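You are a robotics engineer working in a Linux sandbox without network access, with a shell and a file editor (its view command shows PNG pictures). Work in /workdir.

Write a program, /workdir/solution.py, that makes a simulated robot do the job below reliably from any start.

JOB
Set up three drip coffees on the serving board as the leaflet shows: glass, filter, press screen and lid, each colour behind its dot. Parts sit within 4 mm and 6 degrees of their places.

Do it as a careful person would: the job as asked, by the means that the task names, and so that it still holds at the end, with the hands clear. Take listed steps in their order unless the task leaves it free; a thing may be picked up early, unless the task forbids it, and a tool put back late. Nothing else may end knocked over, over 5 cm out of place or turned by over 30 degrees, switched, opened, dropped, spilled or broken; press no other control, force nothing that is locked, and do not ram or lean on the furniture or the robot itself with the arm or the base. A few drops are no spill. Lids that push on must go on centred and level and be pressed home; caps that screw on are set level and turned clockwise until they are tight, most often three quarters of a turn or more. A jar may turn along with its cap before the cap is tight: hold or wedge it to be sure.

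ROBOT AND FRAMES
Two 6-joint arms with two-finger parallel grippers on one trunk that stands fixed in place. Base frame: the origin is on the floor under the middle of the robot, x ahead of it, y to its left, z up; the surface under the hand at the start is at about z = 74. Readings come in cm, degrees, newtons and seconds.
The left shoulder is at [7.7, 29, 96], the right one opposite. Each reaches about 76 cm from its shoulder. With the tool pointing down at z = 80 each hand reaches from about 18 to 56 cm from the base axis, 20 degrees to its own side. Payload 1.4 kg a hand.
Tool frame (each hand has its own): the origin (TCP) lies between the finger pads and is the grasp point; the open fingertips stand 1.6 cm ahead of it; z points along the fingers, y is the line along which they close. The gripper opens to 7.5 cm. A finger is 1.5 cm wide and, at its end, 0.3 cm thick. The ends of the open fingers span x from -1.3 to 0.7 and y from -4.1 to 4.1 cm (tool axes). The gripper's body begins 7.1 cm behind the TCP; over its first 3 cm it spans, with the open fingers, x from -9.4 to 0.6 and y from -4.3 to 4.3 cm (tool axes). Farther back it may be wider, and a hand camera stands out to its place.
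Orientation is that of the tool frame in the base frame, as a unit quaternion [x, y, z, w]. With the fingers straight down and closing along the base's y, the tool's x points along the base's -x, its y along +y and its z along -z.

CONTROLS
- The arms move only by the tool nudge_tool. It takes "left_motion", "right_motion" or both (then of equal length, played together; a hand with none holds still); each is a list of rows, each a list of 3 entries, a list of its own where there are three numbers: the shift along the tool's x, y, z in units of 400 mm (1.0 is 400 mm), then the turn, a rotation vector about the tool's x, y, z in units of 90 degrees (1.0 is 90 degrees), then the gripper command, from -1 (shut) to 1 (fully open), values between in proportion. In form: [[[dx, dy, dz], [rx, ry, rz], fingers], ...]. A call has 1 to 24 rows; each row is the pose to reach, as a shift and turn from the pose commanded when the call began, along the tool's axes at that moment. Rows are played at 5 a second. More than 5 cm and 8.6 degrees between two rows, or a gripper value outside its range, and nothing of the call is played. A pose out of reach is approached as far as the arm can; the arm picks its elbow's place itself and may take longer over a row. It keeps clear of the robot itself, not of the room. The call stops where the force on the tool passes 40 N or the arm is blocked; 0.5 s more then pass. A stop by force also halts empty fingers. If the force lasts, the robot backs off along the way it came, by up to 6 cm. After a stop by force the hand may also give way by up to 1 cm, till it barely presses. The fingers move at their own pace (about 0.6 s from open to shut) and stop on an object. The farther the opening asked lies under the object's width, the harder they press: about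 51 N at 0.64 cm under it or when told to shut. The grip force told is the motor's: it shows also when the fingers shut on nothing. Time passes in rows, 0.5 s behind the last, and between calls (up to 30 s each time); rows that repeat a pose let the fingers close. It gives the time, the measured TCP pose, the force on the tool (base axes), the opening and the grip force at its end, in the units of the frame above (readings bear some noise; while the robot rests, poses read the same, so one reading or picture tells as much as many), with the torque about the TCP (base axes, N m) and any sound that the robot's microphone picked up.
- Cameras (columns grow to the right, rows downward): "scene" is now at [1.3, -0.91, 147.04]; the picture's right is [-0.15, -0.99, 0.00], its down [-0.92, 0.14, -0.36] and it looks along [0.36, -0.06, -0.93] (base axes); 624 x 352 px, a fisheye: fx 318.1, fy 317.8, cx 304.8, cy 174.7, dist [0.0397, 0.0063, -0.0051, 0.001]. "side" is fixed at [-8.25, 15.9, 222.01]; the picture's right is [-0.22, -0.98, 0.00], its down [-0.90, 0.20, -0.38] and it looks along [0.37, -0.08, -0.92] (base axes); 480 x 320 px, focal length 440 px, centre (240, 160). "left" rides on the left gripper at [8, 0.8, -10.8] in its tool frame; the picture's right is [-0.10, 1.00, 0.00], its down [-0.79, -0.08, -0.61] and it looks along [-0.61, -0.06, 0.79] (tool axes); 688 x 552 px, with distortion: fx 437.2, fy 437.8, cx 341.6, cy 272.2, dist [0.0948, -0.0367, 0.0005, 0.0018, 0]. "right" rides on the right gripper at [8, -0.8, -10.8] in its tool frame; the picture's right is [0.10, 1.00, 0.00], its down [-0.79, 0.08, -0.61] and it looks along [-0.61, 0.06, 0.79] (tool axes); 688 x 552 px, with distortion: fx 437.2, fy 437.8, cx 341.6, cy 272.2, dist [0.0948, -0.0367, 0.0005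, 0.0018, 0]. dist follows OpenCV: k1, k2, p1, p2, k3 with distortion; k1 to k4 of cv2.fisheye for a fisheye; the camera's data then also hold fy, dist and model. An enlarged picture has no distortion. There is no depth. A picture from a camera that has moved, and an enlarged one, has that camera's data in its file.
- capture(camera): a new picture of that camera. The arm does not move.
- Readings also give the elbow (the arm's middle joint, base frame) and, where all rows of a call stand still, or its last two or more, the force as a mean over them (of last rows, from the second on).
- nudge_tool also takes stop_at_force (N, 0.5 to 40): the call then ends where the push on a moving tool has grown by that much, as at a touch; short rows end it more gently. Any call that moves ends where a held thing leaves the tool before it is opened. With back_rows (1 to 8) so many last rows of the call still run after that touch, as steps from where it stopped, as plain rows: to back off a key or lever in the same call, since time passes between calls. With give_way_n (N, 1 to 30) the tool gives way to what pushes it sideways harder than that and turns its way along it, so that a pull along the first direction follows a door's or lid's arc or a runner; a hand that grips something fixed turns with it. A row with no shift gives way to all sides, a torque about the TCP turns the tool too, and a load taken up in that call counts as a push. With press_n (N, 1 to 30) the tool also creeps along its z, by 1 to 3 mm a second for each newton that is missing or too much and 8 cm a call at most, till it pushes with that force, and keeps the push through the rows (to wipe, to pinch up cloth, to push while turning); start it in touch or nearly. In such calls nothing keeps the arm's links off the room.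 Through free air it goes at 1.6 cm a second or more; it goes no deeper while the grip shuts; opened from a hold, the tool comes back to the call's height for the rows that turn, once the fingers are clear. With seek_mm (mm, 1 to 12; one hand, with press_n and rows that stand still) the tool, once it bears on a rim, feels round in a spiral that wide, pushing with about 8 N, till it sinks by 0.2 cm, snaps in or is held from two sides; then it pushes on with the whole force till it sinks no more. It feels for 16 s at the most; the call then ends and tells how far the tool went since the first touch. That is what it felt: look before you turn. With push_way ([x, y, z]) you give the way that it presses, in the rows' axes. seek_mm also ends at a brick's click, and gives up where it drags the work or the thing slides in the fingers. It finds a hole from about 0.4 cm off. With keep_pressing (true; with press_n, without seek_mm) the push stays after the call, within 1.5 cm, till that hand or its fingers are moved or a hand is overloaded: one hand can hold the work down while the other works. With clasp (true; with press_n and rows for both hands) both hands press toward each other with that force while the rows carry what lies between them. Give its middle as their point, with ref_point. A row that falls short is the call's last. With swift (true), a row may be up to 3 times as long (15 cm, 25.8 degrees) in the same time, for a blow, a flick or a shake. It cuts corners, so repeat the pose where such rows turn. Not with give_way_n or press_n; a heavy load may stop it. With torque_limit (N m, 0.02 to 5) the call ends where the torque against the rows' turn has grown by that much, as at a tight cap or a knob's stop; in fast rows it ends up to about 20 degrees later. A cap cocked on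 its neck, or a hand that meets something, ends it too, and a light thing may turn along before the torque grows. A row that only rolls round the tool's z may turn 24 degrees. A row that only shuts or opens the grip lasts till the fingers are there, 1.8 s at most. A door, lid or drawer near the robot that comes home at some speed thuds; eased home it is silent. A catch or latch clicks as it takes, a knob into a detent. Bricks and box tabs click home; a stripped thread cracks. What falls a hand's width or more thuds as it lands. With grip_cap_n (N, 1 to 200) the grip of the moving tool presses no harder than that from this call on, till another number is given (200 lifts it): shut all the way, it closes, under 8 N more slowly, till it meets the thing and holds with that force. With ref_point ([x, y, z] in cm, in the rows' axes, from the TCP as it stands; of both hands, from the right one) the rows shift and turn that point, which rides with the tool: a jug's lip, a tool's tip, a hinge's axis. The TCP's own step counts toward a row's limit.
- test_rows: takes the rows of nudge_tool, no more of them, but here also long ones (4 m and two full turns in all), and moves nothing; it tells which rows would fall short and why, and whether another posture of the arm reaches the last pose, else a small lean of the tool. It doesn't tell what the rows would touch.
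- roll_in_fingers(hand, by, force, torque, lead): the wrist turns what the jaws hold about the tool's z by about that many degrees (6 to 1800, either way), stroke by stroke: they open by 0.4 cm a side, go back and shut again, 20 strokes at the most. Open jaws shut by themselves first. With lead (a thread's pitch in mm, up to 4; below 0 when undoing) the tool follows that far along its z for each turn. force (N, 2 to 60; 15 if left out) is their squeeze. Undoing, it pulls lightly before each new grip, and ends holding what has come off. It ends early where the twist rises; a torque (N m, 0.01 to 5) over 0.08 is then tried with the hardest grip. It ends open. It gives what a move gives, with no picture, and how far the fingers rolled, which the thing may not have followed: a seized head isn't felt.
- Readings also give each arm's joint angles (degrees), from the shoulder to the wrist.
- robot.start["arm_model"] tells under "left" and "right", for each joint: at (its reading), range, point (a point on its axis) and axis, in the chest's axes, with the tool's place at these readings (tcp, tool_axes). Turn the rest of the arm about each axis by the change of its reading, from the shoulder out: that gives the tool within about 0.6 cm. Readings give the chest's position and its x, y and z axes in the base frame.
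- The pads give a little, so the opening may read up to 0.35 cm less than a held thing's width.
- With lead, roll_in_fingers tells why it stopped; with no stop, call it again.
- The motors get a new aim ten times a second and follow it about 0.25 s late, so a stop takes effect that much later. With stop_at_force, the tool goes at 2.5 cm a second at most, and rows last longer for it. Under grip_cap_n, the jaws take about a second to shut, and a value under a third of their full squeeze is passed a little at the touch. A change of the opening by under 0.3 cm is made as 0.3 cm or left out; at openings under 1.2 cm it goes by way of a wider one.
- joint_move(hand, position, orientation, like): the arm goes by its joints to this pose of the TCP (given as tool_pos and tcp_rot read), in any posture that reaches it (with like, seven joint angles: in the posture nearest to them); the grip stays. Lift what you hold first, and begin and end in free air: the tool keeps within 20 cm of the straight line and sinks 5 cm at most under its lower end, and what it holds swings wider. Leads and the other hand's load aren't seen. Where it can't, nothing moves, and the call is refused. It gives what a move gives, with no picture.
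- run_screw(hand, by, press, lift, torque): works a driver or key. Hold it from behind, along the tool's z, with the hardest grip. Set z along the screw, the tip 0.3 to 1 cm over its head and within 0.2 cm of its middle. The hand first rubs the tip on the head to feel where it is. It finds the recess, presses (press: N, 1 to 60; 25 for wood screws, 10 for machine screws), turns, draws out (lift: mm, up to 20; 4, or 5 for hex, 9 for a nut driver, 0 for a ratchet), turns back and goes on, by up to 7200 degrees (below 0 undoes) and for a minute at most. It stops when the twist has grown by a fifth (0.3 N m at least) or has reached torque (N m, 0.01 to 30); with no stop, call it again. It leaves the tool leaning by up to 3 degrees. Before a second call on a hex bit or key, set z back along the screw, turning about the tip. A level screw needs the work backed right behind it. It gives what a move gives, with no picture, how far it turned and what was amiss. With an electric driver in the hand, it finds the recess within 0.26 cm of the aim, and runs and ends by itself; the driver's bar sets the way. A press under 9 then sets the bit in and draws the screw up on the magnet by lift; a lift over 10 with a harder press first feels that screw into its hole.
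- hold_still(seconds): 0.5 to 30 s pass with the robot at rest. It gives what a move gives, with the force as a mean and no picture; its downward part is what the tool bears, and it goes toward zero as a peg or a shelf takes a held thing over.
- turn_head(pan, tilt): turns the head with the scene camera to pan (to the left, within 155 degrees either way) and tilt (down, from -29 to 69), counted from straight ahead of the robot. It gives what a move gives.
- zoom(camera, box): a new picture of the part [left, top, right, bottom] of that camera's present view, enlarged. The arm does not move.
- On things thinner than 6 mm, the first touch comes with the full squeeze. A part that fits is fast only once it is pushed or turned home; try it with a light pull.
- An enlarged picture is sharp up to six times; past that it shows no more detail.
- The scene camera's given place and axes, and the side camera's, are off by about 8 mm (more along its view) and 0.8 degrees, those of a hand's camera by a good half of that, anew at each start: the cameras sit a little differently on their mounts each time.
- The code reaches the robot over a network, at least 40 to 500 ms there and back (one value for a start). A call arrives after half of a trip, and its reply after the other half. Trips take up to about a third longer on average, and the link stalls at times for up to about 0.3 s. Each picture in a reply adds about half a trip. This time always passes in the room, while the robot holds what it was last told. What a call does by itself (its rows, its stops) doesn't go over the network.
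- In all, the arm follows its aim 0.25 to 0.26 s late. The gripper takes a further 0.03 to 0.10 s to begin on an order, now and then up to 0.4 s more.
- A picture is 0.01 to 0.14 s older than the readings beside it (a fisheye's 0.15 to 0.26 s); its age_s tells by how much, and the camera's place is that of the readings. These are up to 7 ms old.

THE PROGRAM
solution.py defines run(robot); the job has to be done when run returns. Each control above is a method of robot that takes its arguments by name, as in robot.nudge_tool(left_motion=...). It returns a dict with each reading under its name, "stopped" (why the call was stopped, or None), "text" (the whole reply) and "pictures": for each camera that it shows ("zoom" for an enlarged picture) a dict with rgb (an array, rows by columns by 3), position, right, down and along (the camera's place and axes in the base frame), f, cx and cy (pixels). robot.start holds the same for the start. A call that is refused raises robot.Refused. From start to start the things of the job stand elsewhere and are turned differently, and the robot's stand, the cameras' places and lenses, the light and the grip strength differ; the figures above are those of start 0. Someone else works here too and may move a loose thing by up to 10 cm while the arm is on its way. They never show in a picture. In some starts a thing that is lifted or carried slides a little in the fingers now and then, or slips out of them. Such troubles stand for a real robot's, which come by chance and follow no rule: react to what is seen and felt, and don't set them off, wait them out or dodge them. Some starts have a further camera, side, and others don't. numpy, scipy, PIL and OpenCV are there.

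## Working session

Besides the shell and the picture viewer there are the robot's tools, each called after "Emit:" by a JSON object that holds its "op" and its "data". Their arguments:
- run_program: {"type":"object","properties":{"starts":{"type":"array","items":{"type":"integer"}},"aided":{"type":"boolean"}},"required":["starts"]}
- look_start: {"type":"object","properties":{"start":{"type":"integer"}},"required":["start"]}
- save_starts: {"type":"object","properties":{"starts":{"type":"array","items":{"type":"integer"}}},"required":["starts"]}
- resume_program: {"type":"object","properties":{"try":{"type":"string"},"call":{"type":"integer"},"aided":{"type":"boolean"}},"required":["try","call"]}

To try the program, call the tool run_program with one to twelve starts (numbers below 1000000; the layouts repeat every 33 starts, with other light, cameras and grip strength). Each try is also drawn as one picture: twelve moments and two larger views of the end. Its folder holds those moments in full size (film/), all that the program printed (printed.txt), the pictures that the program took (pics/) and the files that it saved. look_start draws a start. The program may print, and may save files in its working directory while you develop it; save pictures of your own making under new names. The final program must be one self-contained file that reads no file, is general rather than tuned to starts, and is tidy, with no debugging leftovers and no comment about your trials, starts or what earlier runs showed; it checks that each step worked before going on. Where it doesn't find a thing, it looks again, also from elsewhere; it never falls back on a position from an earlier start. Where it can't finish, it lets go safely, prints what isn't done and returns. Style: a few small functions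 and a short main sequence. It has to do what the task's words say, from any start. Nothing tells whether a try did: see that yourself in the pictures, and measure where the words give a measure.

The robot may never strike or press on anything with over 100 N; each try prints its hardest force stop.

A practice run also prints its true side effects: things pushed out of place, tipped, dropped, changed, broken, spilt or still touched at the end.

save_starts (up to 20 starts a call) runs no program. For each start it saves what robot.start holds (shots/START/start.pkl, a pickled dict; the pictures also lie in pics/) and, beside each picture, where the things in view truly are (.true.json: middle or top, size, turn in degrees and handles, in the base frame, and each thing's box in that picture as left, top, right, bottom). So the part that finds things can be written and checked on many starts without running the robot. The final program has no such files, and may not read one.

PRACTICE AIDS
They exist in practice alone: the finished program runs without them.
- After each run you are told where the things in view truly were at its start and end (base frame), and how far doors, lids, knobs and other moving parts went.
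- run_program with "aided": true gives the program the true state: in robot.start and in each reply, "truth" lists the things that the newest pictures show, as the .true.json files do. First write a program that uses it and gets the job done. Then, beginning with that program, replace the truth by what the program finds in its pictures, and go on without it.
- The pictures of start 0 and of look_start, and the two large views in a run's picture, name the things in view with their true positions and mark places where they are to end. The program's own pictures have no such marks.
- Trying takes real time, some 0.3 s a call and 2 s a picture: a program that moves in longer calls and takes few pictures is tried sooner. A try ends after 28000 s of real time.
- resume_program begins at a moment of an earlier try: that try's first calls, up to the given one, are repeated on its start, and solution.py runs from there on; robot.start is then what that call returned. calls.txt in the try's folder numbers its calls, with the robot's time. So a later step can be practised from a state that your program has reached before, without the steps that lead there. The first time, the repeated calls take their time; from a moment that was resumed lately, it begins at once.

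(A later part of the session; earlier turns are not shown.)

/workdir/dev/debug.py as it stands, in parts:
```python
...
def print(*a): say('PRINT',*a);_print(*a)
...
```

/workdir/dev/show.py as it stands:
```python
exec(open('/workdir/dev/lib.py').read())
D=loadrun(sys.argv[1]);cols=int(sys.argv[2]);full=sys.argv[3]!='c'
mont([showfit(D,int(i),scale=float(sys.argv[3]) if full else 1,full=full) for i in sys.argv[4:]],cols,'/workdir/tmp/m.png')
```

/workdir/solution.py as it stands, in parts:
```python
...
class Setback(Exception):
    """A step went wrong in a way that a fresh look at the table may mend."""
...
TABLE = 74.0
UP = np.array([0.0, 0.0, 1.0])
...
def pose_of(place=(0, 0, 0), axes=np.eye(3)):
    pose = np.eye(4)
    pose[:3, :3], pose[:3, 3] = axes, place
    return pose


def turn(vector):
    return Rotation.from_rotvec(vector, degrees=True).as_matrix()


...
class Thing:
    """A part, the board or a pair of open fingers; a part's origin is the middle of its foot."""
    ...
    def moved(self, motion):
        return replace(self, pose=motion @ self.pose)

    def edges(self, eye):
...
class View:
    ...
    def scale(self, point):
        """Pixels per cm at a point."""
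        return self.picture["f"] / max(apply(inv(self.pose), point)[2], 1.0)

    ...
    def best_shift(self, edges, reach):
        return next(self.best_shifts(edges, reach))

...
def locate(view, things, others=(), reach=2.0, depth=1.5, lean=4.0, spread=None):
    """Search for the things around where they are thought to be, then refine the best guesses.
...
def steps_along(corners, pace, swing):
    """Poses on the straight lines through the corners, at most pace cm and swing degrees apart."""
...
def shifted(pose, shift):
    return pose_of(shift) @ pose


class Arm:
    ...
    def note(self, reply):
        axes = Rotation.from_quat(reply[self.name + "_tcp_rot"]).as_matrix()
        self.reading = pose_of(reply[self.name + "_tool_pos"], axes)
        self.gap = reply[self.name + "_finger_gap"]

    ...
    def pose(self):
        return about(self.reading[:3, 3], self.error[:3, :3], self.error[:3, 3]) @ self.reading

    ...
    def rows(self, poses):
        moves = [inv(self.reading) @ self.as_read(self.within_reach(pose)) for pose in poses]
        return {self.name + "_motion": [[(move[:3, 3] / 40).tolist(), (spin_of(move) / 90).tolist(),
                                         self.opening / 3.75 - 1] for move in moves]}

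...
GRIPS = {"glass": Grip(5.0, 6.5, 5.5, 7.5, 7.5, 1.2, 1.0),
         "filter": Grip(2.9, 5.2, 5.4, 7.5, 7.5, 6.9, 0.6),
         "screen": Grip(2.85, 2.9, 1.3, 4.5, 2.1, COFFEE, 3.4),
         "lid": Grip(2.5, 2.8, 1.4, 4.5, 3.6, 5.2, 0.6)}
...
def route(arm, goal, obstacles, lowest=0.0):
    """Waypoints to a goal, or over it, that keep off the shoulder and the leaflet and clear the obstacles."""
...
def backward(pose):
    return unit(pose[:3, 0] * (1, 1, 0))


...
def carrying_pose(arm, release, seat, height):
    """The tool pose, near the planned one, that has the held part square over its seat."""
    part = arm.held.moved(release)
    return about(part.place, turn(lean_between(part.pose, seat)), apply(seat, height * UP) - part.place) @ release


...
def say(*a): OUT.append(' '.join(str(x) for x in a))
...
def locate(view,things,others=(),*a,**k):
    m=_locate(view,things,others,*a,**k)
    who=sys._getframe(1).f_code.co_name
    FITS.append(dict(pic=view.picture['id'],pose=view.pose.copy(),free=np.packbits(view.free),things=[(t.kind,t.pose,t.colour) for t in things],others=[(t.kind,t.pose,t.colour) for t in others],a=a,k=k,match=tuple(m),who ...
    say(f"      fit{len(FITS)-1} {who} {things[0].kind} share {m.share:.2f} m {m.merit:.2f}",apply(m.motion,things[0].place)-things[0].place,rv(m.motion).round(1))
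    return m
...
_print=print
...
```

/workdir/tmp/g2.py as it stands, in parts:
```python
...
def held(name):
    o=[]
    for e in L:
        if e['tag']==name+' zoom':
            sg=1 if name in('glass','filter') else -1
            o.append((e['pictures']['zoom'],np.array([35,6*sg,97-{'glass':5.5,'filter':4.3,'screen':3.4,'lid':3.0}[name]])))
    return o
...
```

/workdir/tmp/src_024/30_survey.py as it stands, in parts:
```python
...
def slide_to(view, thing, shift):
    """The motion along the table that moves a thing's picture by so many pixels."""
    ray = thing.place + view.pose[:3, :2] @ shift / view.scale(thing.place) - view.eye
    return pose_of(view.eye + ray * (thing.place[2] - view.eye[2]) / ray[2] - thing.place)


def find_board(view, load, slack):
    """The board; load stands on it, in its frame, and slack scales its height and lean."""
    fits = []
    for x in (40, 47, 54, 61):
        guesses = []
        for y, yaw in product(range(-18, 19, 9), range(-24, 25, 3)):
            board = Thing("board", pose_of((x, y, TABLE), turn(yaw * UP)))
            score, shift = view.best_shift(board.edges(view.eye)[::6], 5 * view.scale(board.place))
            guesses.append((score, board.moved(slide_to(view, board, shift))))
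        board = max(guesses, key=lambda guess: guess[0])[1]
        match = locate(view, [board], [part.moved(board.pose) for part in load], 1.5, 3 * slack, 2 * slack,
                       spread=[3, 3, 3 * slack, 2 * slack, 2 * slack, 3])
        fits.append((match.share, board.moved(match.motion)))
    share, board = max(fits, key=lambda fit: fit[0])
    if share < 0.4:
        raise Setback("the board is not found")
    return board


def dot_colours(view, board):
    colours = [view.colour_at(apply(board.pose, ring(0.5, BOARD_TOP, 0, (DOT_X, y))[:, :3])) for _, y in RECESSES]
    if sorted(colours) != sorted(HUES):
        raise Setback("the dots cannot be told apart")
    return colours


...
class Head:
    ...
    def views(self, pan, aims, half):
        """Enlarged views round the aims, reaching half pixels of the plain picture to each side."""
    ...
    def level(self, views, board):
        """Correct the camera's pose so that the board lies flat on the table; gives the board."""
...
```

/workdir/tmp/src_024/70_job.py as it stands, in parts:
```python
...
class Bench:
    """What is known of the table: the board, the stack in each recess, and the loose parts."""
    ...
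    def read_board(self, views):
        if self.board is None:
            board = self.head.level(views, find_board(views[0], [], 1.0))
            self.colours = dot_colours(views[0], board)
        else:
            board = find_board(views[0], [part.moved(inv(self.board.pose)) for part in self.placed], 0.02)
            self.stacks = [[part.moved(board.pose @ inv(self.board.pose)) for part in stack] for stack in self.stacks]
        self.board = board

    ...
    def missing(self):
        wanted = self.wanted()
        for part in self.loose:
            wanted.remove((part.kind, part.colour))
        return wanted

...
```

View /workdir/tmp/m.png

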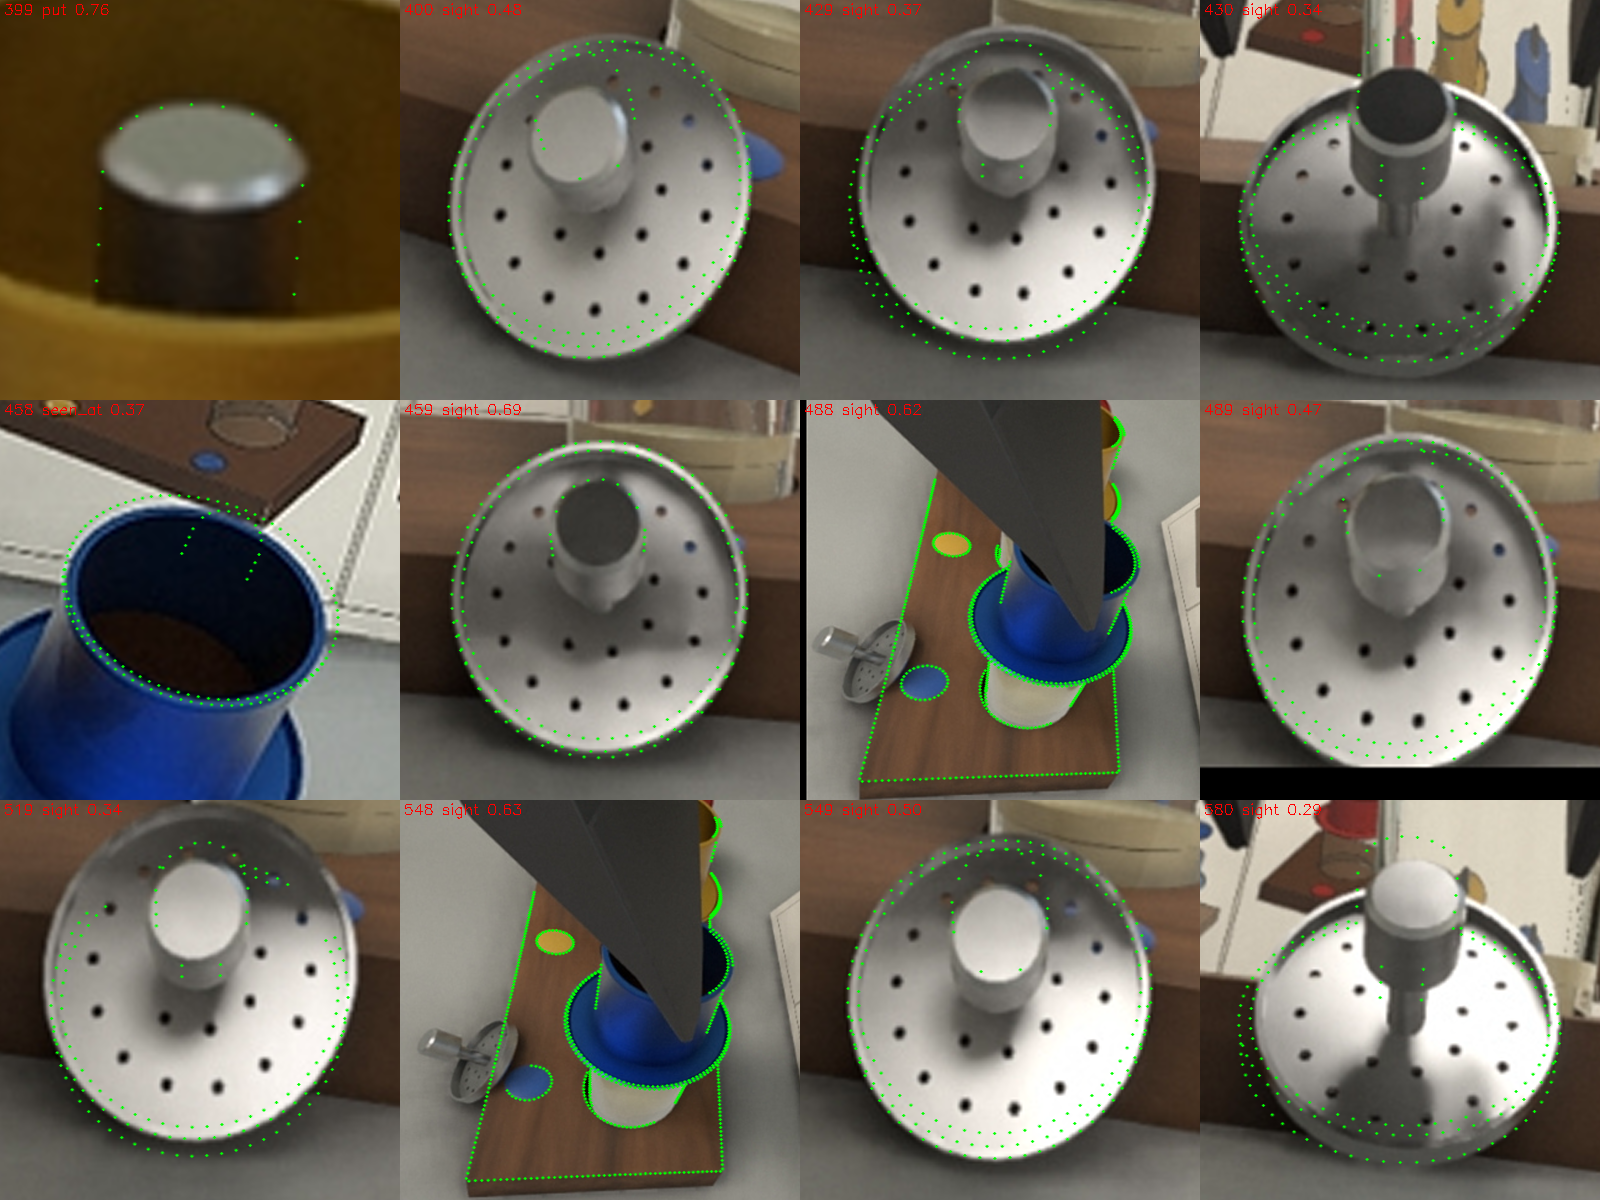

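```bash
cd /workdir; grep -n "find_board" runs/024_start14/out.txt | tail -12; grep -n -B30 "SURVEY \[52.38" runs/024_start27/out.txt | grep find_board; python3 - <<'E'
import glob,re,numpy as np
# best board share per survey in all runs of the last batches
for b in ('018','019','024'):
  for d in sorted(glob.glob(f'runs/{b}_*')):
    s=[float(l.split()[4]) for l in open(d+'/out.txt') if ' find_board ' in l]
    s=np.array(s[:len(s)//4*4]).reshape(-1,4)
    print(d[5:],s.max(1).round(2))
E
```

```text
621:      fit315 find_board board share 0.21 m 0.20 [ 2.   -0.74  0.01] [-0.  -0.  -0.7]
622:      fit316 find_board board share 0.67 m 0.67 [ 0.17 -0.37  0.01] [-0.   0.  -0.1]
623:      fit317 find_board board share 0.26 m 0.25 [0.46 0.3  0.01] [-0.  -0.   0.8]
624:      fit318 find_board board share 0.21 m 0.21 [ 0.05 -0.3  -0.01] [-0.   0.  -1.2]
753:      fit373 find_board board share 0.23 m 0.22 [ 2.43 -0.19  0.  ] [0.  0.  1.3]
754:      fit374 find_board board share 0.30 m 0.30 [-0.33 -0.21 -0.  ] [-0.  -0.  -0.5]
755:      fit375 find_board board share 0.26 m 0.25 [ 0.19  1.32 -0.02] [-0.   0.   0.8]
756:      fit376 find_board board share 0.24 m 0.24 [-0.35  0.16 -0.02] [-0.   0.   0.8]
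758:      fit377 find_board board share 0.18 m 0.18 [ 0.39 -0.15  0.  ] [ 0.  -0.   0.1]
759:      fit378 find_board board share 0.68 m 0.67 [ 0.17 -0.37  0.01] [-0.   0.  -0.1]
760:      fit379 find_board board share 0.26 m 0.26 [ 0.22  0.07 -0.  ] [ 0.  -0.   0.8]
761:      fit380 find_board board share 0.22 m 0.22 [-0.41  0.13  0.01] [-0.  -0.   0.7]
524-      fit286 find_board board share 0.20 m 0.17 [ 2.73  1.14 -0.  ] [-0.  0.  3.]
525-      fit287 find_board board share 0.48 m 0.46 [-0.04  0.22 -0.  ] [-0.  -0.   3.1]
526-      fit288 find_board board share 0.33 m 0.33 [ 0.25  0.22 -0.01] [-0.  -0.  -0.5]
527-      fit289 find_board board share 0.33 m 0.31 [ 0.04  0.26 -0.01] [-0.  -0.  -3.5]
018_start24 [0.86 0.81 0.73 0.73 0.73 0.73]
018_start25 [0.84 0.76 0.82 0.74 0.75 0.75]
018_start26 [0.87 0.8  0.76 0.76 0.68]
018_start28 [0.87 0.84 0.73 0.73 0.77 0.78]
018_start29 [0.85 0.81 0.81 0.76 0.77 0.77]
018_start32 [0.86 0.78 0.77 0.75 0.68 0.68]
018_start33 [0.86 0.77 0.75 0.75 0.75]
018_start34 [0.86 0.8  0.69 0.69 0.69]
018_start35 [0.87 0.84 0.7  0.7  0.7 ]
018_start36 [0.85 0.82 0.76 0.76 0.76]
018_start37 [0.87 0.81 0.78 0.68 0.78]
018_start49 [0.8  0.72 0.71 0.65 0.65 0.65 0.65]
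019_start0 [0.87 0.86 0.83 0.73 0.73 0.81 0.81 0.71 0.82]
019_start1 [0.87 0.82 0.75 0.75 0.7  0.76 0.75 0.65]
019_start2 [0.86 0.8  0.72 0.72 0.83 0.69 0.69 0.7  0.75]
019_start3 [0.86 0.84 0.75 0.71 0.75 0.7  0.7  0.67 0.67 0.68]
019_start4 [0.86 0.81 0.74 0.74 0.7  0.71 0.71 0.73 0.73]
019_start5 [0.88 0.81 0.82 0.82 0.82 0.85 0.81 0.81 0.77 0.84 0.81 0.83 0.84 0.84]
019_start6 [0.83 0.77 0.68 0.68 0.68 0.68 0.68]
019_start7 [0.85 0.77 0.83 0.77 0.77 0.78 0.78 0.8  0.78]
019_start8 [0.87 0.87 0.85 0.74 0.74 0.71 0.71 0.68 0.68 0.68]
019_start9 [0.82 0.75 0.72 0.7  0.63 0.59 0.59 0.66 0.66 0.68 0.68 0.7  0.7  0.63]
024_start10 [0.81 0.67 0.75 0.73 0.73 0.7  0.7  0.7  0.71 0.73]
024_start13 [0.81 0.72 0.67 0.66 0.69 0.65 0.66 0.66 0.66 0.68]
024_start14 [0.82 0.75 0.7  0.68 0.68 0.63 0.63 0.67 0.3  0.68]
024_start15 [0.87 0.86 0.71 0.68 0.67 0.69 0.85 0.71 0.69 0.73 0.79 0.79 0.71]
024_start16 [0.82 0.74 0.71 0.63 0.6  0.63 0.63 0.66 0.67 0.68]
024_start17 [0.86 0.81 0.81 0.81 0.8  0.8  0.69 0.71 0.74 0.8  0.69 0.69 0.77 0.76
 0.8 ]
024_start25 [0.84 0.75 0.74 0.73 0.73 0.7  0.73 0.73 0.73 0.73 0.73]
024_start27 [0.84 0.81 0.78 0.77 0.77 0.68 0.67 0.48 0.74 0.8  0.68 0.68 0.69 0.7
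 0.79]
024_start30 [0.84 0.79 0.81 0.79 0.79 0.73 0.75 0.79 0.79 0.77 0.83 0.75 0.76 0.78]
024_start31 [0.81 0.79 0.75 0.72 0.68 0.68 0.67 0.68 0.63 0.67 0.69 0.7  0.67]
024_start32 [0.86 0.79 0.75 0.75 0.68 0.7  0.68 0.71 0.7  0.7 ]
024_start5 [0.88 0.82 0.83 0.86 0.86 0.84 0.84 0.83]
```

```bash
cd /workdir; python3 dev/show.py runs/024_start31 2 c 354 355; cp tmp/m.png tmp/m1.png; python3 dev/show.py runs/024_start30 2 c 461 491; python3 -c "
import cv2,numpy as np
cv2.imwrite('tmp/m.png',np.hstack([cv2.imread('tmp/m1.png'),cv2.imread('tmp/m.png')]))"; grep -A14 "TAKE right lid" runs/024_start31/out.txt | sed -n '30,60p' | cut -c1-160
```

```text
291 t590 r rows 19 [ 21.78 -47.81  98.34] F [ 2.2 -2.7  1.8] gap 3.78 0.1   
      fit326 find_board board share 0.19 m 0.19 [-0.19 -0.06  0.01] [-0.  -0.   0.1]
--
TAKE right lid yellow [ 51.56 -39.17  74.  ] tilt 27 head -11
296 t601 r rows 15 [ 48.01 -38.12  82.76] F [-6.3  0.1  1. ] gap 4.48 0.1   
      fit354 sight lid share 0.63 m 0.62 [-1.32  0.37  0.99] [-1.1  0.5  0. ]
        err [ 1.41 -0.81 -1.35] [ 1.1 -0.4  3. ] 
298 t604 r rows 5 [ 49.7  -38.21  79.81] F [0.6 0.1 2. ] gap 4.48 0.1   
      fit355 sight lid share 0.62 m 0.62 [-0.03 -0.08  0.03] [ 0.  -0.1 -0. ]
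        err [ 1.45 -0.73 -1.38] [ 1.1 -0.3  3. ] 
300 t606 r rows 4 [ 49.54 -38.36  78.51] F [-6.5  2.1  1.9] gap 4.48 0.0   
301 t610 r rows 5 [ 49.62 -38.3   78.52] F [-0.5 -0.7 -0.2] gap 0.0 38.8   
PRINT Looking again: the fingers missed the lid.
302 t612 r rows 5 [ 49.63 -38.27  78.52] F [0.4 0.2 0.2] gap 0.99 0.0   
303 t617 r rows 21 [ 20.59 -47.34  99.61] F [ 0.   1.5 -1. ] gap 0.99 0.1   
      fit356 find_board board share 0.20 m 0.20 [ 1.94 -0.84 -0.  ] [-0.  -0.  -0.9]
      fit357 find_board board share 0.63 m 0.62 [-0.11 -0.16  0.03] [-0.  -0.   0.5]
      fit358 find_board board share 0.25 m 0.24 [-0.34  1.    0.01] [-0.   0.   0.8]
--
TAKE right lid yellow [ 51.64 -41.    74.  ] tilt 24 head -14
310 t630 r rows 14 [ 46.59 -39.15  83.9 ] F [-3.9 -0.3  1.1] gap 4.49 0.1   
      fit384 sight lid share 0.60 m 0.60 [-0.11  0.09 -0.04] [-0.1  0.2  0. ]
        err [ 1.53 -0.85 -1.36] [ 1.2 -0.5  3. ] 
312 t634 r rows 7 [ 49.73 -40.02  79.76] F [-0.2 -0.4  1.9] gap 4.49 0.1   
      fit385 sight lid share 0.61 m 0.61 [-0.07 -0.11  0.03] [-0.1  0.  -0. ]
        err [ 1.6  -0.74 -1.38] [ 1.3 -0.5  3. ] 
314 t636 r rows 3 [ 49.55 -40.14  78.66] F [-0.5  0.3  1.6] gap 4.49 0.1   
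315 t640 r rows 5 [ 49.52 -40.17  78.54] F [-1.2  0.3 -1. ] gap 0.0 32.5   
PRINT Looking again: the fingers missed the lid.
316 t642 r rows 5 [ 49.51 -40.17  78.54] F [0.4 0.4 0.2] gap 0.99 0.1   
317 t648 r rows 21 [ 20.42 -47.34  99.43] F [ 2.9 -2.   1.5] gap 0.99 0.1   
```

View /workdir/tmp/m.png

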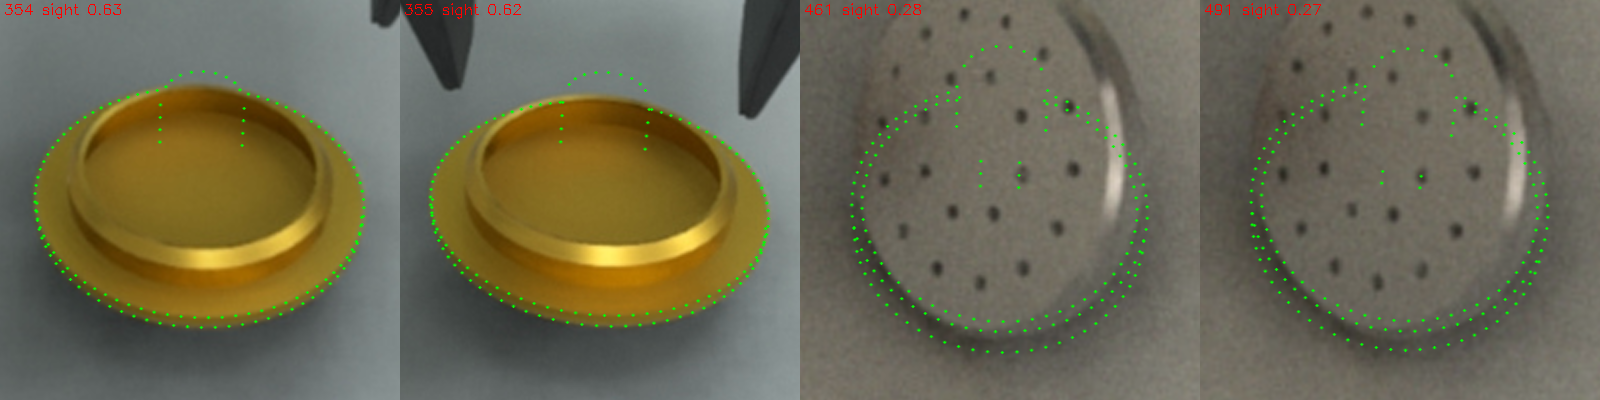

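```bash
cd /workdir; python3 - <<'E'
import re
p='src/30_survey.py';s=open(p).read()
old=s[s.index('def find_board'):s.index('def dot_colours')]
new='''def board_guesses(view):
    """The likeliest place of the board at each of several distances."""
    for x in (40, 47, 54, 61):
        guesses = []
        for y, yaw in product(range(-18, 19, 9), range(-24, 25, 3)):
            board = Thing("board", pose_of((x, y, TABLE), turn(yaw * UP)))
            score, shift = view.best_shift(board.edges(view.eye)[::6], 5 * view.scale(board.place))
            guesses.append((score, board.moved(slide_to(view, board, shift))))
        yield max(guesses, key=lambda guess: guess[0])[1]


def find_board(view, guesses, load, slack):
    """The board; load stands on it, in its frame, and slack scales its height and lean."""
    fits = []
    for board in guesses:
        match = locate(view, [board], [part.moved(board.pose) for part in load], 1.5, 3 * slack, 2 * slack,
                       spread=[3, 3, 3 * slack, 2 * slack, 2 * slack, 3])
        fits.append((match.share, board.moved(match.motion)))
    share, board = max(fits, key=lambda fit: fit[0])
    if share < 0.48:
        raise Setback("the board is not found")
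    return board


'''
s=s.replace(old,new);open(p,'w').write(s)
p='src/70_job.py';s=open(p).read()
s=s.replace('''        if self.board is None:
            board = self.head.level(views, find_board(views[0], [], 1.0))
            self.colours = dot_colours(views[0], board)
        else:
            board = find_board(views[0], [part.moved(inv(self.board.pose)) for part in self.placed], 0.02)
''','''        guesses = board_guesses(views[0])
        if self.board is None:
            board = self.head.level(views, find_board(views[0], guesses, [], 1.0))
            self.colours = dot_colours(views[0], board)
        else:
            load = [part.moved(inv(self.board.pose)) for part in self.placed]
            board = find_board(views[0], [self.board, *guesses], load, 0.02)
''');open(p,'w').write(s)
E
cat > dev/drop2.py <<'E'

# ---- practice: let go of glasses or filters on the way, then stop
_put2=put;DROPS=[];RNG=None;KIND=None
class Enough(Exception): pass
def put(arm,seat,release,base,things):
    global RNG,KIND
    if RNG is None:
        RNG=np.random.default_rng(int(abs(arm.robot.start['left_tool_pos'][0])*1000)+DROP_SEED);KIND=('glass','filter')[int(RNG.integers(2))]
    if arm.held.kind==KIND:
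        hover=GRIPS[arm.held.kind].dip+3.5
        poses=steps_along([arm.pose,*route(arm,shifted(carrying_pose(arm,release,seat,hover),2*backward(release)),things)],4,7)
        k=min(int(RNG.integers(2,7)),len(poses)-2);rows=arm.rows(poses[:k+1]);R=rows[arm.name+'_motion']
        for r in R[k-1:]: r[2]=1.0
        arm.note(arm.robot.nudge_tool(**rows));DROPS.append(k);say('PRINT DROP',arm.held.kind,k,arm.pose[:3,3]);_print('DROP',arm.held.kind,k,(arm.pose@arm.held.pose)[:3,3])
        arm.held=None;arm.opening=7.5
        raise Setback('dropped on purpose')
    return _put2(arm,seat,release,base,things)
_work=Bench.work
def work(self):
    if len(DROPS)>=3 or len(DROPS) and any(k==KIND for k,c in self.missing()): raise Enough()
    _work(self)
Bench.work=work
DROP_SEED=1
E
./build.sh; cat dev/drop2.py >> solution.py; python3 -c "import solution"
```

```text
(no output)
```

Emit:
{"op": "run_program", "data": {"starts": [0,1,2,3,4,6,7,9,10,11], "aided": true}}

```text
start 0: the program ran to its end; ended at 207 s after 117 calls; force stops 0; side effects: none; picture: runs/025_start0/film.png
truly, at the start (base frame, cm): coffee glass middle [36.7, 24.5, 77.8], turned -119.0 degrees; coffee filter middle [35.4, 45.9, 76.9], turned -73.0 degrees; press screen middle [36.7, -19.1, 75.6], turned -100.0 degrees; filter lid middle [35.6, -41.8, 75.4], turned -109.0 degrees; coffee glass middle [51.3, 23.3, 77.8], turned -103.0 degrees; coffee filter middle [48.8, 34.5, 76.9], turned 29.0 degrees; press screen middle [52.2, -19.3, 75.6], turned -115.0 degrees; filter lid middle [47.3, -28.7, 75.4], turned -28.0 degrees; coffee glass middle [38.0, 35.3, 77.8], turned -88.0 degrees; coffee filter middle [62.2, 49.6, 76.9], turned -113.0 degrees; press screen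 middle [37.4, -29.6, 75.6], turned -26.0 degrees; filter lid middle [47.8, -46.4, 75.4], turned -99.0 degrees; serving board middle [48.7, 2.0, 75.1], turned -90.0 degrees
truly, at the end (base frame, cm): coffee glass middle [49.7, -8.6, 79.0], turned -149.0 degrees; coffee filter middle [35.4, 45.9, 76.9], turned -73.0 degrees; press screen middle [36.7, -19.1, 75.6], turned -100.0 degrees; filter lid middle [35.6, -41.8, 75.4], turned -109.0 degrees; coffee glass middle [49.8, 12.4, 79.0], turned -116.0 degrees; coffee filter middle [48.7, 34.4, 76.9], turned 29.0 degrees; press screen middle [52.2, -19.3, 75.6], turned -115.0 degrees; filter lid middle [47.3, -28.7, 75.4], turned -28.0 degrees; coffee glass middle [49.8, 2.1, 79.0], turned -129.0 degrees; coffee filter middle [58.6, 38.2, 77.3], turned -33.0 degrees; press screen middle [37.4, -29.6, 75.6], turned -26.0 degrees; filter lid middle [47.8, -46.4, 75.4], turned -99.0 degrees
DROP filter 5 [57.92 38.85 82.29]
Looking again: dropped on purpose.
DROP filter 3 [54.75 39.98 83.78]
Looking again: dropped on purpose.
DROP filter 6 [53.69 30.36 83.54]
Looking again: dropped on purpose.
st):
  File "solution.py", line 1228, in run
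    try: _run(P)
         ~~~~^^^
  File "solution.py", line 1162, in run
    bench.work()
    ~~~~~~~~~~^^
  File "solution.py", line 1251, in work
    if len(DROPS)>=3 or len(DROPS) and any(k==KIND for k,c in self.missing()): raise Enough()
                                                                               ^^^^^^^^^^^^^^
<run_path>.Enough

calls 117 pics 43 cpu 55

start 1: the program ran to its end; ended at 242 s after 119 calls; force stops 0; side effects: none; picture: runs/025_start1/film.png
truly, at the start (base frame, cm): coffee glass middle [34.2, 16.7, 77.8], turned -77.0 degrees; coffee filter middle [31.5, 44.2, 76.9], turned -75.0 degrees; press screen middle [33.7, -7.5, 75.6], turned -137.0 degrees; filter lid middle [36.1, -37.3, 75.4], turned -92.0 degrees; coffee glass middle [49.6, 24.1, 77.8], turned -122.0 degrees; coffee filter middle [61.6, 35.5, 76.9], turned -80.0 degrees; press screen middle [44.0, -18.1, 75.6], turned -77.0 degrees; filter lid middle [47.2, -30.5, 75.4], turned -78.0 degrees; coffee glass middle [39.3, 30.6, 77.8], turned -90.0 degrees; coffee filter middle [47.5, 46.7, 76.9], turned -100.0 degrees; press screen middle [35.5, -29.1, 75.6], turned -79.0 degrees; filter lid middle [48.2, -40.2, 75.4], turned 30.0 degrees; serving board middle [48.7, 2.0, 75.1], turned -90.0 degrees; leaflet middle [74.0, -0.5, 87.3], turned -77.0 degrees
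truly, at the end (base frame, cm): coffee glass middle [49.6, -8.5, 79.0], turned -106.0 degrees; coffee filter middle [31.5, 44.2, 76.9], turned -75.0 degrees; press screen middle [33.7, -7.5, 75.6], turned -137.0 degrees; filter lid middle [36.1, -37.3, 75.4], turned -92.0 degrees; coffee glass middle [49.8, 12.6, 79.0], turned -135.0 degrees; coffee filter middle [61.6, 35.5, 76.9], turned -80.0 degrees; press screen middle [44.0, -18.1, 75.6], turned -77.0 degrees; filter lid middle [47.2, -30.5, 75.4], turned -78.0 degrees; coffee glass middle [49.8, 1.9, 79.0], turned -121.0 degrees; coffee filter middle [43.2, 34.7, 76.9], turned -138.0 degrees; press screen middle [35.5, -29.1, 75.6], turned -79.0 degrees; filter lid middle [48.2, -40.2, 75.4], turned 30.0 degrees
DROP filter 5 [48.39 35.76 79.12]
Looking again: dropped on purpose.
DROP filter 2 [47.55 34.78 78.26]
Looking again: dropped on purpose.
DROP filter 3 [47.79 29.25 80.27]
Looking again: dropped on purpose.
st):
  File "solution.py", line 1228, in run
    try: _run(P)
         ~~~~^^^
  File "solution.py", line 1162, in run
    bench.work()
    ~~~~~~~~~~^^
  File "solution.py", line 1251, in work
    if len(DROPS)>=3 or len(DROPS) and any(k==KIND for k,c in self.missing()): raise Enough()
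                                                                               ^^^^^^^^^^^^^^
<run_path>.Enough

calls 119 pics 43 cpu 56

start 2: the program ran to its end; ended at 85 s after 38 calls; force stops 0; side effects: none; picture: runs/025_start2/film.png
truly, at the start (base frame, cm): coffee glass middle [44.0, 24.8, 77.8], turned -98.0 degrees; coffee filter middle [44.9, 45.7, 76.9], turned -93.0 degrees; press screen middle [35.6, -18.2, 75.6], turned -126.0 degrees; filter lid middle [43.7, -39.1, 75.4], turned -70.0 degrees; coffee glass middle [60.6, 22.6, 77.8], turned -115.0 degrees; coffee filter middle [55.4, 36.1, 76.9], turned -91.0 degrees; press screen middle [65.7, -18.1, 75.6], turned -116.0 degrees; filter lid middle [44.8, -22.6, 75.4], turned -102.0 degrees; coffee glass middle [33.7, 33.1, 77.8], turned -74.0 degrees; coffee filter middle [66.6, 42.1, 76.9], turned -102.0 degrees; press screen middle [32.1, -29.9, 75.6], turned -77.0 degrees; filter lid middle [67.3, -36.2, 75.4], turned -100.0 degrees
truly, at the end (base frame, cm): coffee glass middle [44.0, 24.8, 77.8], turned -98.0 degrees; coffee filter middle [44.9, 45.7, 76.9], turned -93.0 degrees; press screen middle [35.6, -18.2, 75.6], turned -126.0 degrees; filter lid middle [43.7, -39.1, 75.4], turned -70.0 degrees; coffee glass middle [60.6, 22.6, 77.8], turned -115.0 degrees; coffee filter middle [55.4, 36.1, 76.9], turned -91.0 degrees; press screen middle [65.7, -18.1, 75.6], turned -116.0 degrees; filter lid middle [44.8, -22.6, 75.4], turned -102.0 degrees; coffee glass middle [29.1, 30.4, 76.6], turned -111.0 degrees; coffee filter middle [66.6, 42.1, 76.9], turned -102.0 degrees; press screen middle [32.1, -29.9, 75.6], turned -77.0 degrees; filter lid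 middle [67.3, -36.2, 75.4], turned -100.0 degrees
DROP glass 3 [36.18 26.12 84.38]
Looking again: dropped on purpose.
DROP glass 3 [36.89 23.16 84.32]
Looking again: dropped on purpose.
st):
  File "solution.py", line 1228, in run
    try: _run(P)
         ~~~~^^^
  File "solution.py", line 1162, in run
    bench.work()
    ~~~~~~~~~~^^
  File "solution.py", line 1251, in work
    if len(DROPS)>=3 or len(DROPS) and any(k==KIND for k,c in self.missing()): raise Enough()
                                                                               ^^^^^^^^^^^^^^
<run_path>.Enough

calls 38 pics 17 cpu 38

start 3: the program ran to its end; ended at 51 s after 26 calls; force stops 0; side effects: none; picture: runs/025_start3/film.png
truly, at the start (base frame, cm): coffee glass middle [35.2, 15.9, 77.8], turned -51.0 degrees; coffee filter middle [42.2, 44.5, 76.9], turned -83.0 degrees; press screen middle [33.1, -19.7, 75.6], turned -71.0 degrees; filter lid middle [43.1, -34.3, 75.4], turned -115.0 degrees; coffee glass middle [53.1, 23.6, 77.8], turned -90.0 degrees; coffee filter middle [55.3, 34.4, 76.9], turned -36.0 degrees; press screen middle [60.6, -22.2, 75.6], turned -109.0 degrees; filter lid middle [54.2, -33.2, 75.4], turned -100.0 degrees; coffee glass middle [40.4, 34.3, 77.8], turned 21.0 degrees; coffee filter middle [55.4, 47.2, 76.9], turned -68.0 degrees; press screen middle [46.5, -26.1, 75.6], turned -78.0 degrees; filter lid middle [50.0, -45.1, 75.4], turned -129.0 degrees; serving board middle [48.7, 2.0, 75.1], turned -90.0 degrees; leaflet middle [78.0, 14.7, 87.3], turned -108.0 degrees
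truly, at the end (base frame, cm): coffee glass middle [31.9, 2.6, 76.6], turned -41.0 degrees; coffee filter middle [42.2, 44.5, 76.9], turned -83.0 degrees; press screen middle [33.1, -19.7, 75.6], turned -71.0 degrees; filter lid middle [43.1, -34.3, 75.4], turned -115.0 degrees; coffee glass middle [53.1, 23.6, 77.8], turned -90.0 degrees; coffee filter middle [55.3, 34.4, 76.9], turned -36.0 degrees; press screen middle [60.6, -22.2, 75.6], turned -109.0 degrees; filter lid middle [54.2, -33.2, 75.4], turned -100.0 degrees; coffee glass middle [40.4, 34.3, 77.8], turned 21.0 degrees; coffee filter middle [55.4, 47.2, 76.9], turned -68.0 degrees; press screen middle [46.5, -26.1, 75.6], turned -78.0 degrees; filter lid middle [50.0, -45.1, 75.4], turned -129.0 degrees
DROP glass 5 [39.64  6.09 79.68]
Looking again: dropped on purpose.
st):
  File "solution.py", line 1228, in run
    try: _run(P)
         ~~~~^^^
  File "solution.py", line 1162, in run
    bench.work()
    ~~~~~~~~~~^^
  File "solution.py", line 1251, in work
    if len(DROPS)>=3 or len(DROPS) and any(k==KIND for k,c in self.missing()): raise Enough()
                                                                               ^^^^^^^^^^^^^^
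<run_path>.Enough

calls 26 pics 11 cpu 25

start 4: the program ran to its end; ended at 91 s after 43 calls; force stops 0; side effects: none; picture: runs/025_start4/film.png
truly, at the start (base frame, cm): coffee glass middle [31.4, 21.2, 77.8], turned -108.0 degrees; coffee filter middle [45.6, 45.0, 76.9], turned -98.0 degrees; press screen middle [32.8, -20.9, 75.6], turned -94.0 degrees; filter lid middle [45.3, -28.3, 75.4], turned -69.0 degrees; coffee glass middle [47.8, 22.9, 77.8], turned -73.0 degrees; coffee filter middle [53.6, 33.9, 76.9], turned -98.0 degrees; press screen middle [61.1, -16.8, 75.6], turned 112.0 degrees; filter lid middle [67.8, -28.5, 75.4], turned -80.0 degrees; coffee glass middle [38.8, 32.0, 77.8], turned -72.0 degrees; coffee filter middle [65.7, 44.8, 76.9], turned -80.0 degrees; press screen middle [36.9, -29.9, 75.6], turned -72.0 degrees; filter lid middle [45.1, -38.3, 75.4], turned -86.0 degrees; serving board middle [48.7, 2.0, 75.1], turned -90.0 degrees
truly, at the end (base frame, cm): coffee glass middle [31.2, 11.0, 76.6], turned -114.0 degrees; coffee filter middle [45.6, 45.0, 76.9], turned -98.0 degrees; press screen middle [32.8, -20.9, 75.6], turned -94.0 degrees; filter lid middle [45.3, -28.3, 75.4], turned -69.0 degrees; coffee glass middle [47.8, 22.9, 77.8], turned -73.0 degrees; coffee filter middle [53.6, 33.9, 76.9], turned -98.0 degrees; press screen middle [61.1, -16.8, 75.6], turned 112.0 degrees; filter lid middle [67.8, -28.5, 75.4], turned -80.0 degrees; coffee glass middle [38.8, 32.0, 77.8], turned -72.0 degrees; coffee filter middle [65.7, 44.8, 76.9], turned -80.0 degrees; press screen middle [36.9, -29.9, 75.6], turned -72.0 degrees; filter lid middle [45.1, -38.3, 75.4], turned -86.0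 degrees
DROP glass 6 [38.19  8.39 80.12]
Looking again: dropped on purpose.
DROP glass 4 [40.6   3.76 80.19]
Looking again: dropped on purpose.
st):
  File "solution.py", line 1228, in run
    try: _run(P)
         ~~~~^^^
  File "solution.py", line 1162, in run
    bench.work()
    ~~~~~~~~~~^^
  File "solution.py", line 1251, in work
    if len(DROPS)>=3 or len(DROPS) and any(k==KIND for k,c in self.missing()): raise Enough()
                                                                               ^^^^^^^^^^^^^^
<run_path>.Enough

calls 43 pics 17 cpu 40

start 6: the program ran to its end; ended at 134 s after 58 calls; force stops 0; side effects: none; picture: runs/025_start6/film.png
truly, at the start (base frame, cm): coffee glass middle [36.2, 12.2, 77.8], turned -109.0 degrees; coffee filter middle [39.4, 35.6, 76.9], turned -99.0 degrees; press screen middle [36.6, -11.5, 75.6], turned -119.0 degrees; filter lid middle [34.5, -46.2, 75.4], turned -122.0 degrees; coffee glass middle [50.4, 18.5, 77.8], turned 142.0 degrees; coffee filter middle [58.6, 30.3, 76.9], turned -22.0 degrees; press screen middle [62.2, -29.3, 75.6], turned -75.0 degrees; filter lid middle [45.3, -37.8, 75.4], turned -100.0 degrees; coffee glass middle [34.0, 22.1, 77.8], turned -56.0 degrees; coffee filter middle [53.4, 44.5, 76.9], turned -121.0 degrees; press screen middle [44.4, -23.8, 75.6], turned -126.0 degrees; filter lid middle [53.7, -48.8, 75.4], turned -127.0 degrees; serving board middle [48.7, -3.0, 75.1], turned -90.0 degrees
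truly, at the end (base frame, cm): coffee glass middle [39.5, -2.7, 76.6], turned -174.0 degrees; coffee filter middle [39.4, 35.6, 76.9], turned -99.0 degrees; press screen middle [36.6, -11.5, 75.6], turned -119.0 degrees; filter lid middle [34.5, -46.2, 75.4], turned -122.0 degrees; coffee glass middle [50.4, 18.5, 77.8], turned 142.0 degrees; coffee filter middle [58.6, 30.3, 76.9], turned -22.0 degrees; press screen middle [62.2, -29.3, 75.6], turned -75.0 degrees; filter lid middle [45.3, -37.8, 75.4], turned -100.0 degrees; coffee glass middle [38.2, 10.7, 77.8], turned -56.0 degrees; coffee filter middle [53.4, 44.5, 76.9], turned -121.0 degrees; press screen middle [44.4, -23.8, 75.6], turned -126.0 degrees; filter lid middle [53.7, -48.8, 75.4], turned -127.0 degrees
DROP glass 5 [40.58  1.46 80.15]
Looking again: dropped on purpose.
DROP glass 5 [37.89 11.02 85.2 ]
Looking again: dropped on purpose.
DROP glass 5 [40.58  5.15 85.6 ]
Looking again: dropped on purpose.
st):
  File "solution.py", line 1228, in run
    try: _run(P)
         ~~~~^^^
  File "solution.py", line 1162, in run
    bench.work()
    ~~~~~~~~~~^^
  File "solution.py", line 1251, in work
    if len(DROPS)>=3 or len(DROPS) and any(k==KIND for k,c in self.missing()): raise Enough()
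                                                                               ^^^^^^^^^^^^^^
<run_path>.Enough

calls 58 pics 22 cpu 50

start 7: the program ran to its end; ended at 226 s after 122 calls; force stops 0; side effects: none; picture: runs/025_start7/film.png
truly, at the start (base frame, cm): coffee glass middle [40.0, 25.2, 77.8], turned -179.0 degrees; coffee filter middle [46.2, 33.9, 76.9], turned -86.0 degrees; press screen middle [38.9, -19.0, 75.6], turned 177.0 degrees; filter lid middle [32.1, -32.5, 75.4], turned -78.0 degrees; coffee glass middle [53.7, 23.6, 77.8], turned -93.0 degrees; coffee filter middle [64.9, 34.2, 76.9], turned -83.0 degrees; press screen middle [61.2, -21.3, 75.6], turned -123.0 degrees; filter lid middle [51.4, -29.9, 75.4], turned -92.0 degrees; coffee glass middle [34.6, 37.4, 77.8], turned 79.0 degrees; coffee filter middle [59.6, 48.8, 76.9], turned -113.0 degrees; press screen middle [53.5, -18.5, 75.6], turned -88.0 degrees; filter lid middle [49.0, -42.1, 75.4], turned -150.0 degrees; serving board middle [48.7, 2.0, 75.1], turned -90.0 degrees
truly, at the end (base frame, cm): coffee glass middle [49.7, 1.9, 79.0], turned 156.0 degrees; coffee filter middle [45.8, 34.1, 76.9], turned -95.0 degrees; press screen middle [38.9, -19.0, 75.6], turned 177.0 degrees; filter lid middle [32.1, -32.5, 75.4], turned -78.0 degrees; coffee glass middle [49.8, 12.4, 79.0], turned -107.0 degrees; coffee filter middle [64.9, 34.2, 76.9], turned -83.0 degrees; press screen middle [61.2, -21.3, 75.6], turned -123.0 degrees; filter lid middle [51.4, -29.9, 75.4], turned -92.0 degrees; coffee glass middle [49.7, -8.5, 79.0], turned 21.0 degrees; coffee filter middle [43.0, 22.0, 77.3], turned 50.0 degrees; press screen middle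 [53.5, -18.5, 75.6], turned -88.0 degrees; filter lid middle [49.0, -42.1, 75.4], turned -150.0 degrees
DROP filter 6 [56.11 33.82 81.6 ]
Looking again: dropped on purpose.
DROP filter 4 [52.15 29.63 83.25]
Looking again: dropped on purpose.
DROP filter 6 [52.07 22.21 84.34]
Looking again: dropped on purpose.
st):
  File "solution.py", line 1228, in run
    try: _run(P)
         ~~~~^^^
  File "solution.py", line 1162, in run
    bench.work()
    ~~~~~~~~~~^^
  File "solution.py", line 1251, in work
    if len(DROPS)>=3 or len(DROPS) and any(k==KIND for k,c in self.missing()): raise Enough()
                                                                               ^^^^^^^^^^^^^^
<run_path>.Enough

calls 122 pics 44 cpu 58

start 9: the program ran to its end; ended at 49 s after 27 calls; force stops 0; side effects: none; picture: runs/025_start9/film.png
truly, at the start (base frame, cm): coffee glass middle [35.2, 14.5, 77.8], turned -115.0 degrees; coffee filter middle [39.7, 34.6, 76.9], turned -91.0 degrees; press screen middle [47.1, -32.3, 75.6], turned -92.0 degrees; filter lid middle [35.7, -47.7, 75.4], turned -103.0 degrees; coffee glass middle [62.0, 13.3, 77.8], turned -94.0 degrees; coffee filter middle [46.3, 22.2, 76.9], turned -91.0 degrees; press screen middle [54.6, -29.8, 75.6], turned -71.0 degrees; filter lid middle [43.9, -41.8, 75.4], turned -87.0 degrees; coffee glass middle [52.5, 13.2, 77.8], turned -101.0 degrees; coffee filter middle [51.1, 40.6, 76.9], turned -116.0 degrees; press screen middle [34.7, -36.5, 75.6], turned -56.0 degrees; filter lid middle [48.7, -56.5, 75.4], turned 48.0 degrees; serving board middle [48.7, -8.0, 75.1], turned -90.0 degrees
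truly, at the end (base frame, cm): coffee glass middle [32.6, 5.9, 76.6], turned -115.0 degrees; coffee filter middle [39.7, 34.6, 76.9], turned -91.0 degrees; press screen middle [47.1, -32.3, 75.6], turned -92.0 degrees; filter lid middle [35.7, -47.7, 75.4], turned -103.0 degrees; coffee glass middle [62.0, 13.3, 77.8], turned -94.0 degrees; coffee filter middle [46.3, 22.2, 76.9], turned -91.0 degrees; press screen middle [54.6, -29.8, 75.6], turned -71.0 degrees; filter lid middle [43.9, -41.8, 75.4], turned -87.0 degrees; coffee glass middle [52.5, 13.2, 77.8], turned -101.0 degrees; coffee filter middle [51.1, 40.6, 76.9], turned -116.0 degrees; press screen middle [34.7, -36.5, 75.6], turned -56.0 degrees; filter lid middle [48.7, -56.5, 75.4], turned 48.0 degrees
DROP glass 3 [37.61  8.45 79.59]
Looking again: dropped on purpose.
st):
  File "solution.py", line 1228, in run
    try: _run(P)
         ~~~~^^^
  File "solution.py", line 1162, in run
    bench.work()
    ~~~~~~~~~~^^
  File "solution.py", line 1251, in work
    if len(DROPS)>=3 or len(DROPS) and any(k==KIND for k,c in self.missing()): raise Enough()
                                                                               ^^^^^^^^^^^^^^
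<run_path>.Enough

calls 27 pics 11 cpu 25

start 10: the program ran to its end; ended at 56 s after 26 calls; force stops 0; side effects: none; picture: runs/025_start10/film.png
truly, at the start (base frame, cm): coffee glass middle [41.9, 14.6, 77.8], turned 135.0 degrees; coffee filter middle [33.1, 29.1, 76.9], turned -94.0 degrees; press screen middle [37.0, -23.6, 75.6], turned -81.0 degrees; filter lid middle [45.1, -47.6, 75.4], turned -71.0 degrees; coffee glass middle [57.5, 12.8, 77.8], turned -170.0 degrees; coffee filter middle [55.1, 23.9, 76.9], turned -180.0 degrees; press screen middle [49.4, -28.5, 75.6], turned 125.0 degrees; filter lid middle [62.1, -41.6, 75.4], turned -126.0 degrees; coffee glass middle [45.7, 24.6, 77.8], turned -86.0 degrees; coffee filter middle [67.7, 30.9, 76.9], turned -83.0 degrees; press screen middle [32.3, -36.4, 75.6], turned 160.0 degrees; filter lid middle [63.3, -53.8, 75.4], turned -110.0 degrees; serving board middle [48.7, -8.0, 75.1], turned -90.0 degrees
truly, at the end (base frame, cm): coffee glass middle [35.3, 15.4, 76.6], turned 21.0 degrees; coffee filter middle [33.1, 29.1, 76.9], turned -94.0 degrees; press screen middle [37.0, -23.6, 75.6], turned -81.0 degrees; filter lid middle [45.1, -47.6, 75.4], turned -71.0 degrees; coffee glass middle [57.5, 12.8, 77.8], turned -170.0 degrees; coffee filter middle [55.1, 23.9, 76.9], turned -180.0 degrees; press screen middle [49.4, -28.5, 75.6], turned 125.0 degrees; filter lid middle [62.1, -41.6, 75.4], turned -126.0 degrees; coffee glass middle [45.7, 24.6, 77.8], turned -86.0 degrees; coffee filter middle [67.7, 30.9, 76.9], turned -83.0 degrees; press screen middle [32.3, -36.4, 75.6], turned 160.0 degrees; filter lid middle [63.3, -53.8, 75.4], turned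 -110.0 degrees
DROP glass 4 [43.51  5.57 79.68]
Looking again: dropped on purpose.
st):
  File "solution.py", line 1228, in run
    try: _run(P)
         ~~~~^^^
  File "solution.py", line 1162, in run
    bench.work()
    ~~~~~~~~~~^^
  File "solution.py", line 1251, in work
    if len(DROPS)>=3 or len(DROPS) and any(k==KIND for k,c in self.missing()): raise Enough()
                                                                               ^^^^^^^^^^^^^^
<run_path>.Enough

calls 26 pics 11 cpu 24

start 11: the program ran to its end; ended at 108 s after 53 calls; force stops 0; side effects: none; picture: runs/025_start11/film.png
truly, at the start (base frame, cm): coffee glass middle [46.4, 24.0, 77.8], turned -102.0 degrees; coffee filter middle [34.0, 46.2, 76.9], turned -66.0 degrees; press screen middle [32.8, -11.8, 75.6], turned -76.0 degrees; filter lid middle [42.3, -42.5, 75.4], turned 0.0 degrees; coffee glass middle [59.8, 21.3, 77.8], turned -76.0 degrees; coffee filter middle [59.2, 33.0, 76.9], turned -59.0 degrees; press screen middle [46.3, -21.8, 75.6], turned 67.0 degrees; filter lid middle [55.1, -23.7, 75.4], turned 108.0 degrees; coffee glass middle [45.2, 32.7, 77.8], turned -84.0 degrees; coffee filter middle [52.1, 47.1, 76.9], turned -62.0 degrees; press screen middle [42.0, -31.7, 75.6], turned -54.0 degrees; filter lid middle [53.8, -39.6, 75.4], turned -97.0 degrees; serving board middle [48.7, 2.0, 75.1], turned -90.0 degrees; leaflet middle [73.3, -9.2, 87.3], turned -94.0 degrees
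truly, at the end (base frame, cm): coffee glass middle [46.4, 24.0, 77.8], turned -102.0 degrees; coffee filter middle [34.0, 46.2, 76.9], turned -66.0 degrees; press screen middle [32.8, -11.8, 75.6], turned -76.0 degrees; filter lid middle [42.3, -42.5, 75.4], turned 0.0 degrees; coffee glass middle [59.6, 2.1, 76.6], turned -165.0 degrees; coffee filter middle [59.2, 33.0, 76.9], turned -59.0 degrees; press screen middle [46.3, -21.8, 75.6], turned 67.0 degrees; filter lid middle [55.1, -23.7, 75.4], turned 108.0 degrees; coffee glass middle [45.9, 30.6, 77.8], turned -85.0 degrees; coffee filter middle [52.1, 47.1, 76.9], turned -62.0 degrees; press screen middle [42.0, -31.7, 75.6], turned -54.0 degrees; filter lid middle [53.8, -39.6, 75.4], turned -97.0 degrees
DROP glass 5 [45.58 25.17 85.55]
Looking again: dropped on purpose.
DROP glass 2 [58.04 17.15 79.9 ]
Looking again: dropped on purpose.
DROP glass 6 [53.63  7.26 80.21]
Looking again: dropped on purpose.
st):
  File "solution.py", line 1228, in run
    try: _run(P)
         ~~~~^^^
  File "solution.py", line 1162, in run
    bench.work()
    ~~~~~~~~~~^^
  File "solution.py", line 1251, in work
    if len(DROPS)>=3 or len(DROPS) and any(k==KIND for k,c in self.missing()): raise Enough()
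                                                                               ^^^^^^^^^^^^^^
<run_path>.Enough

calls 53 pics 22 cpu 49
```

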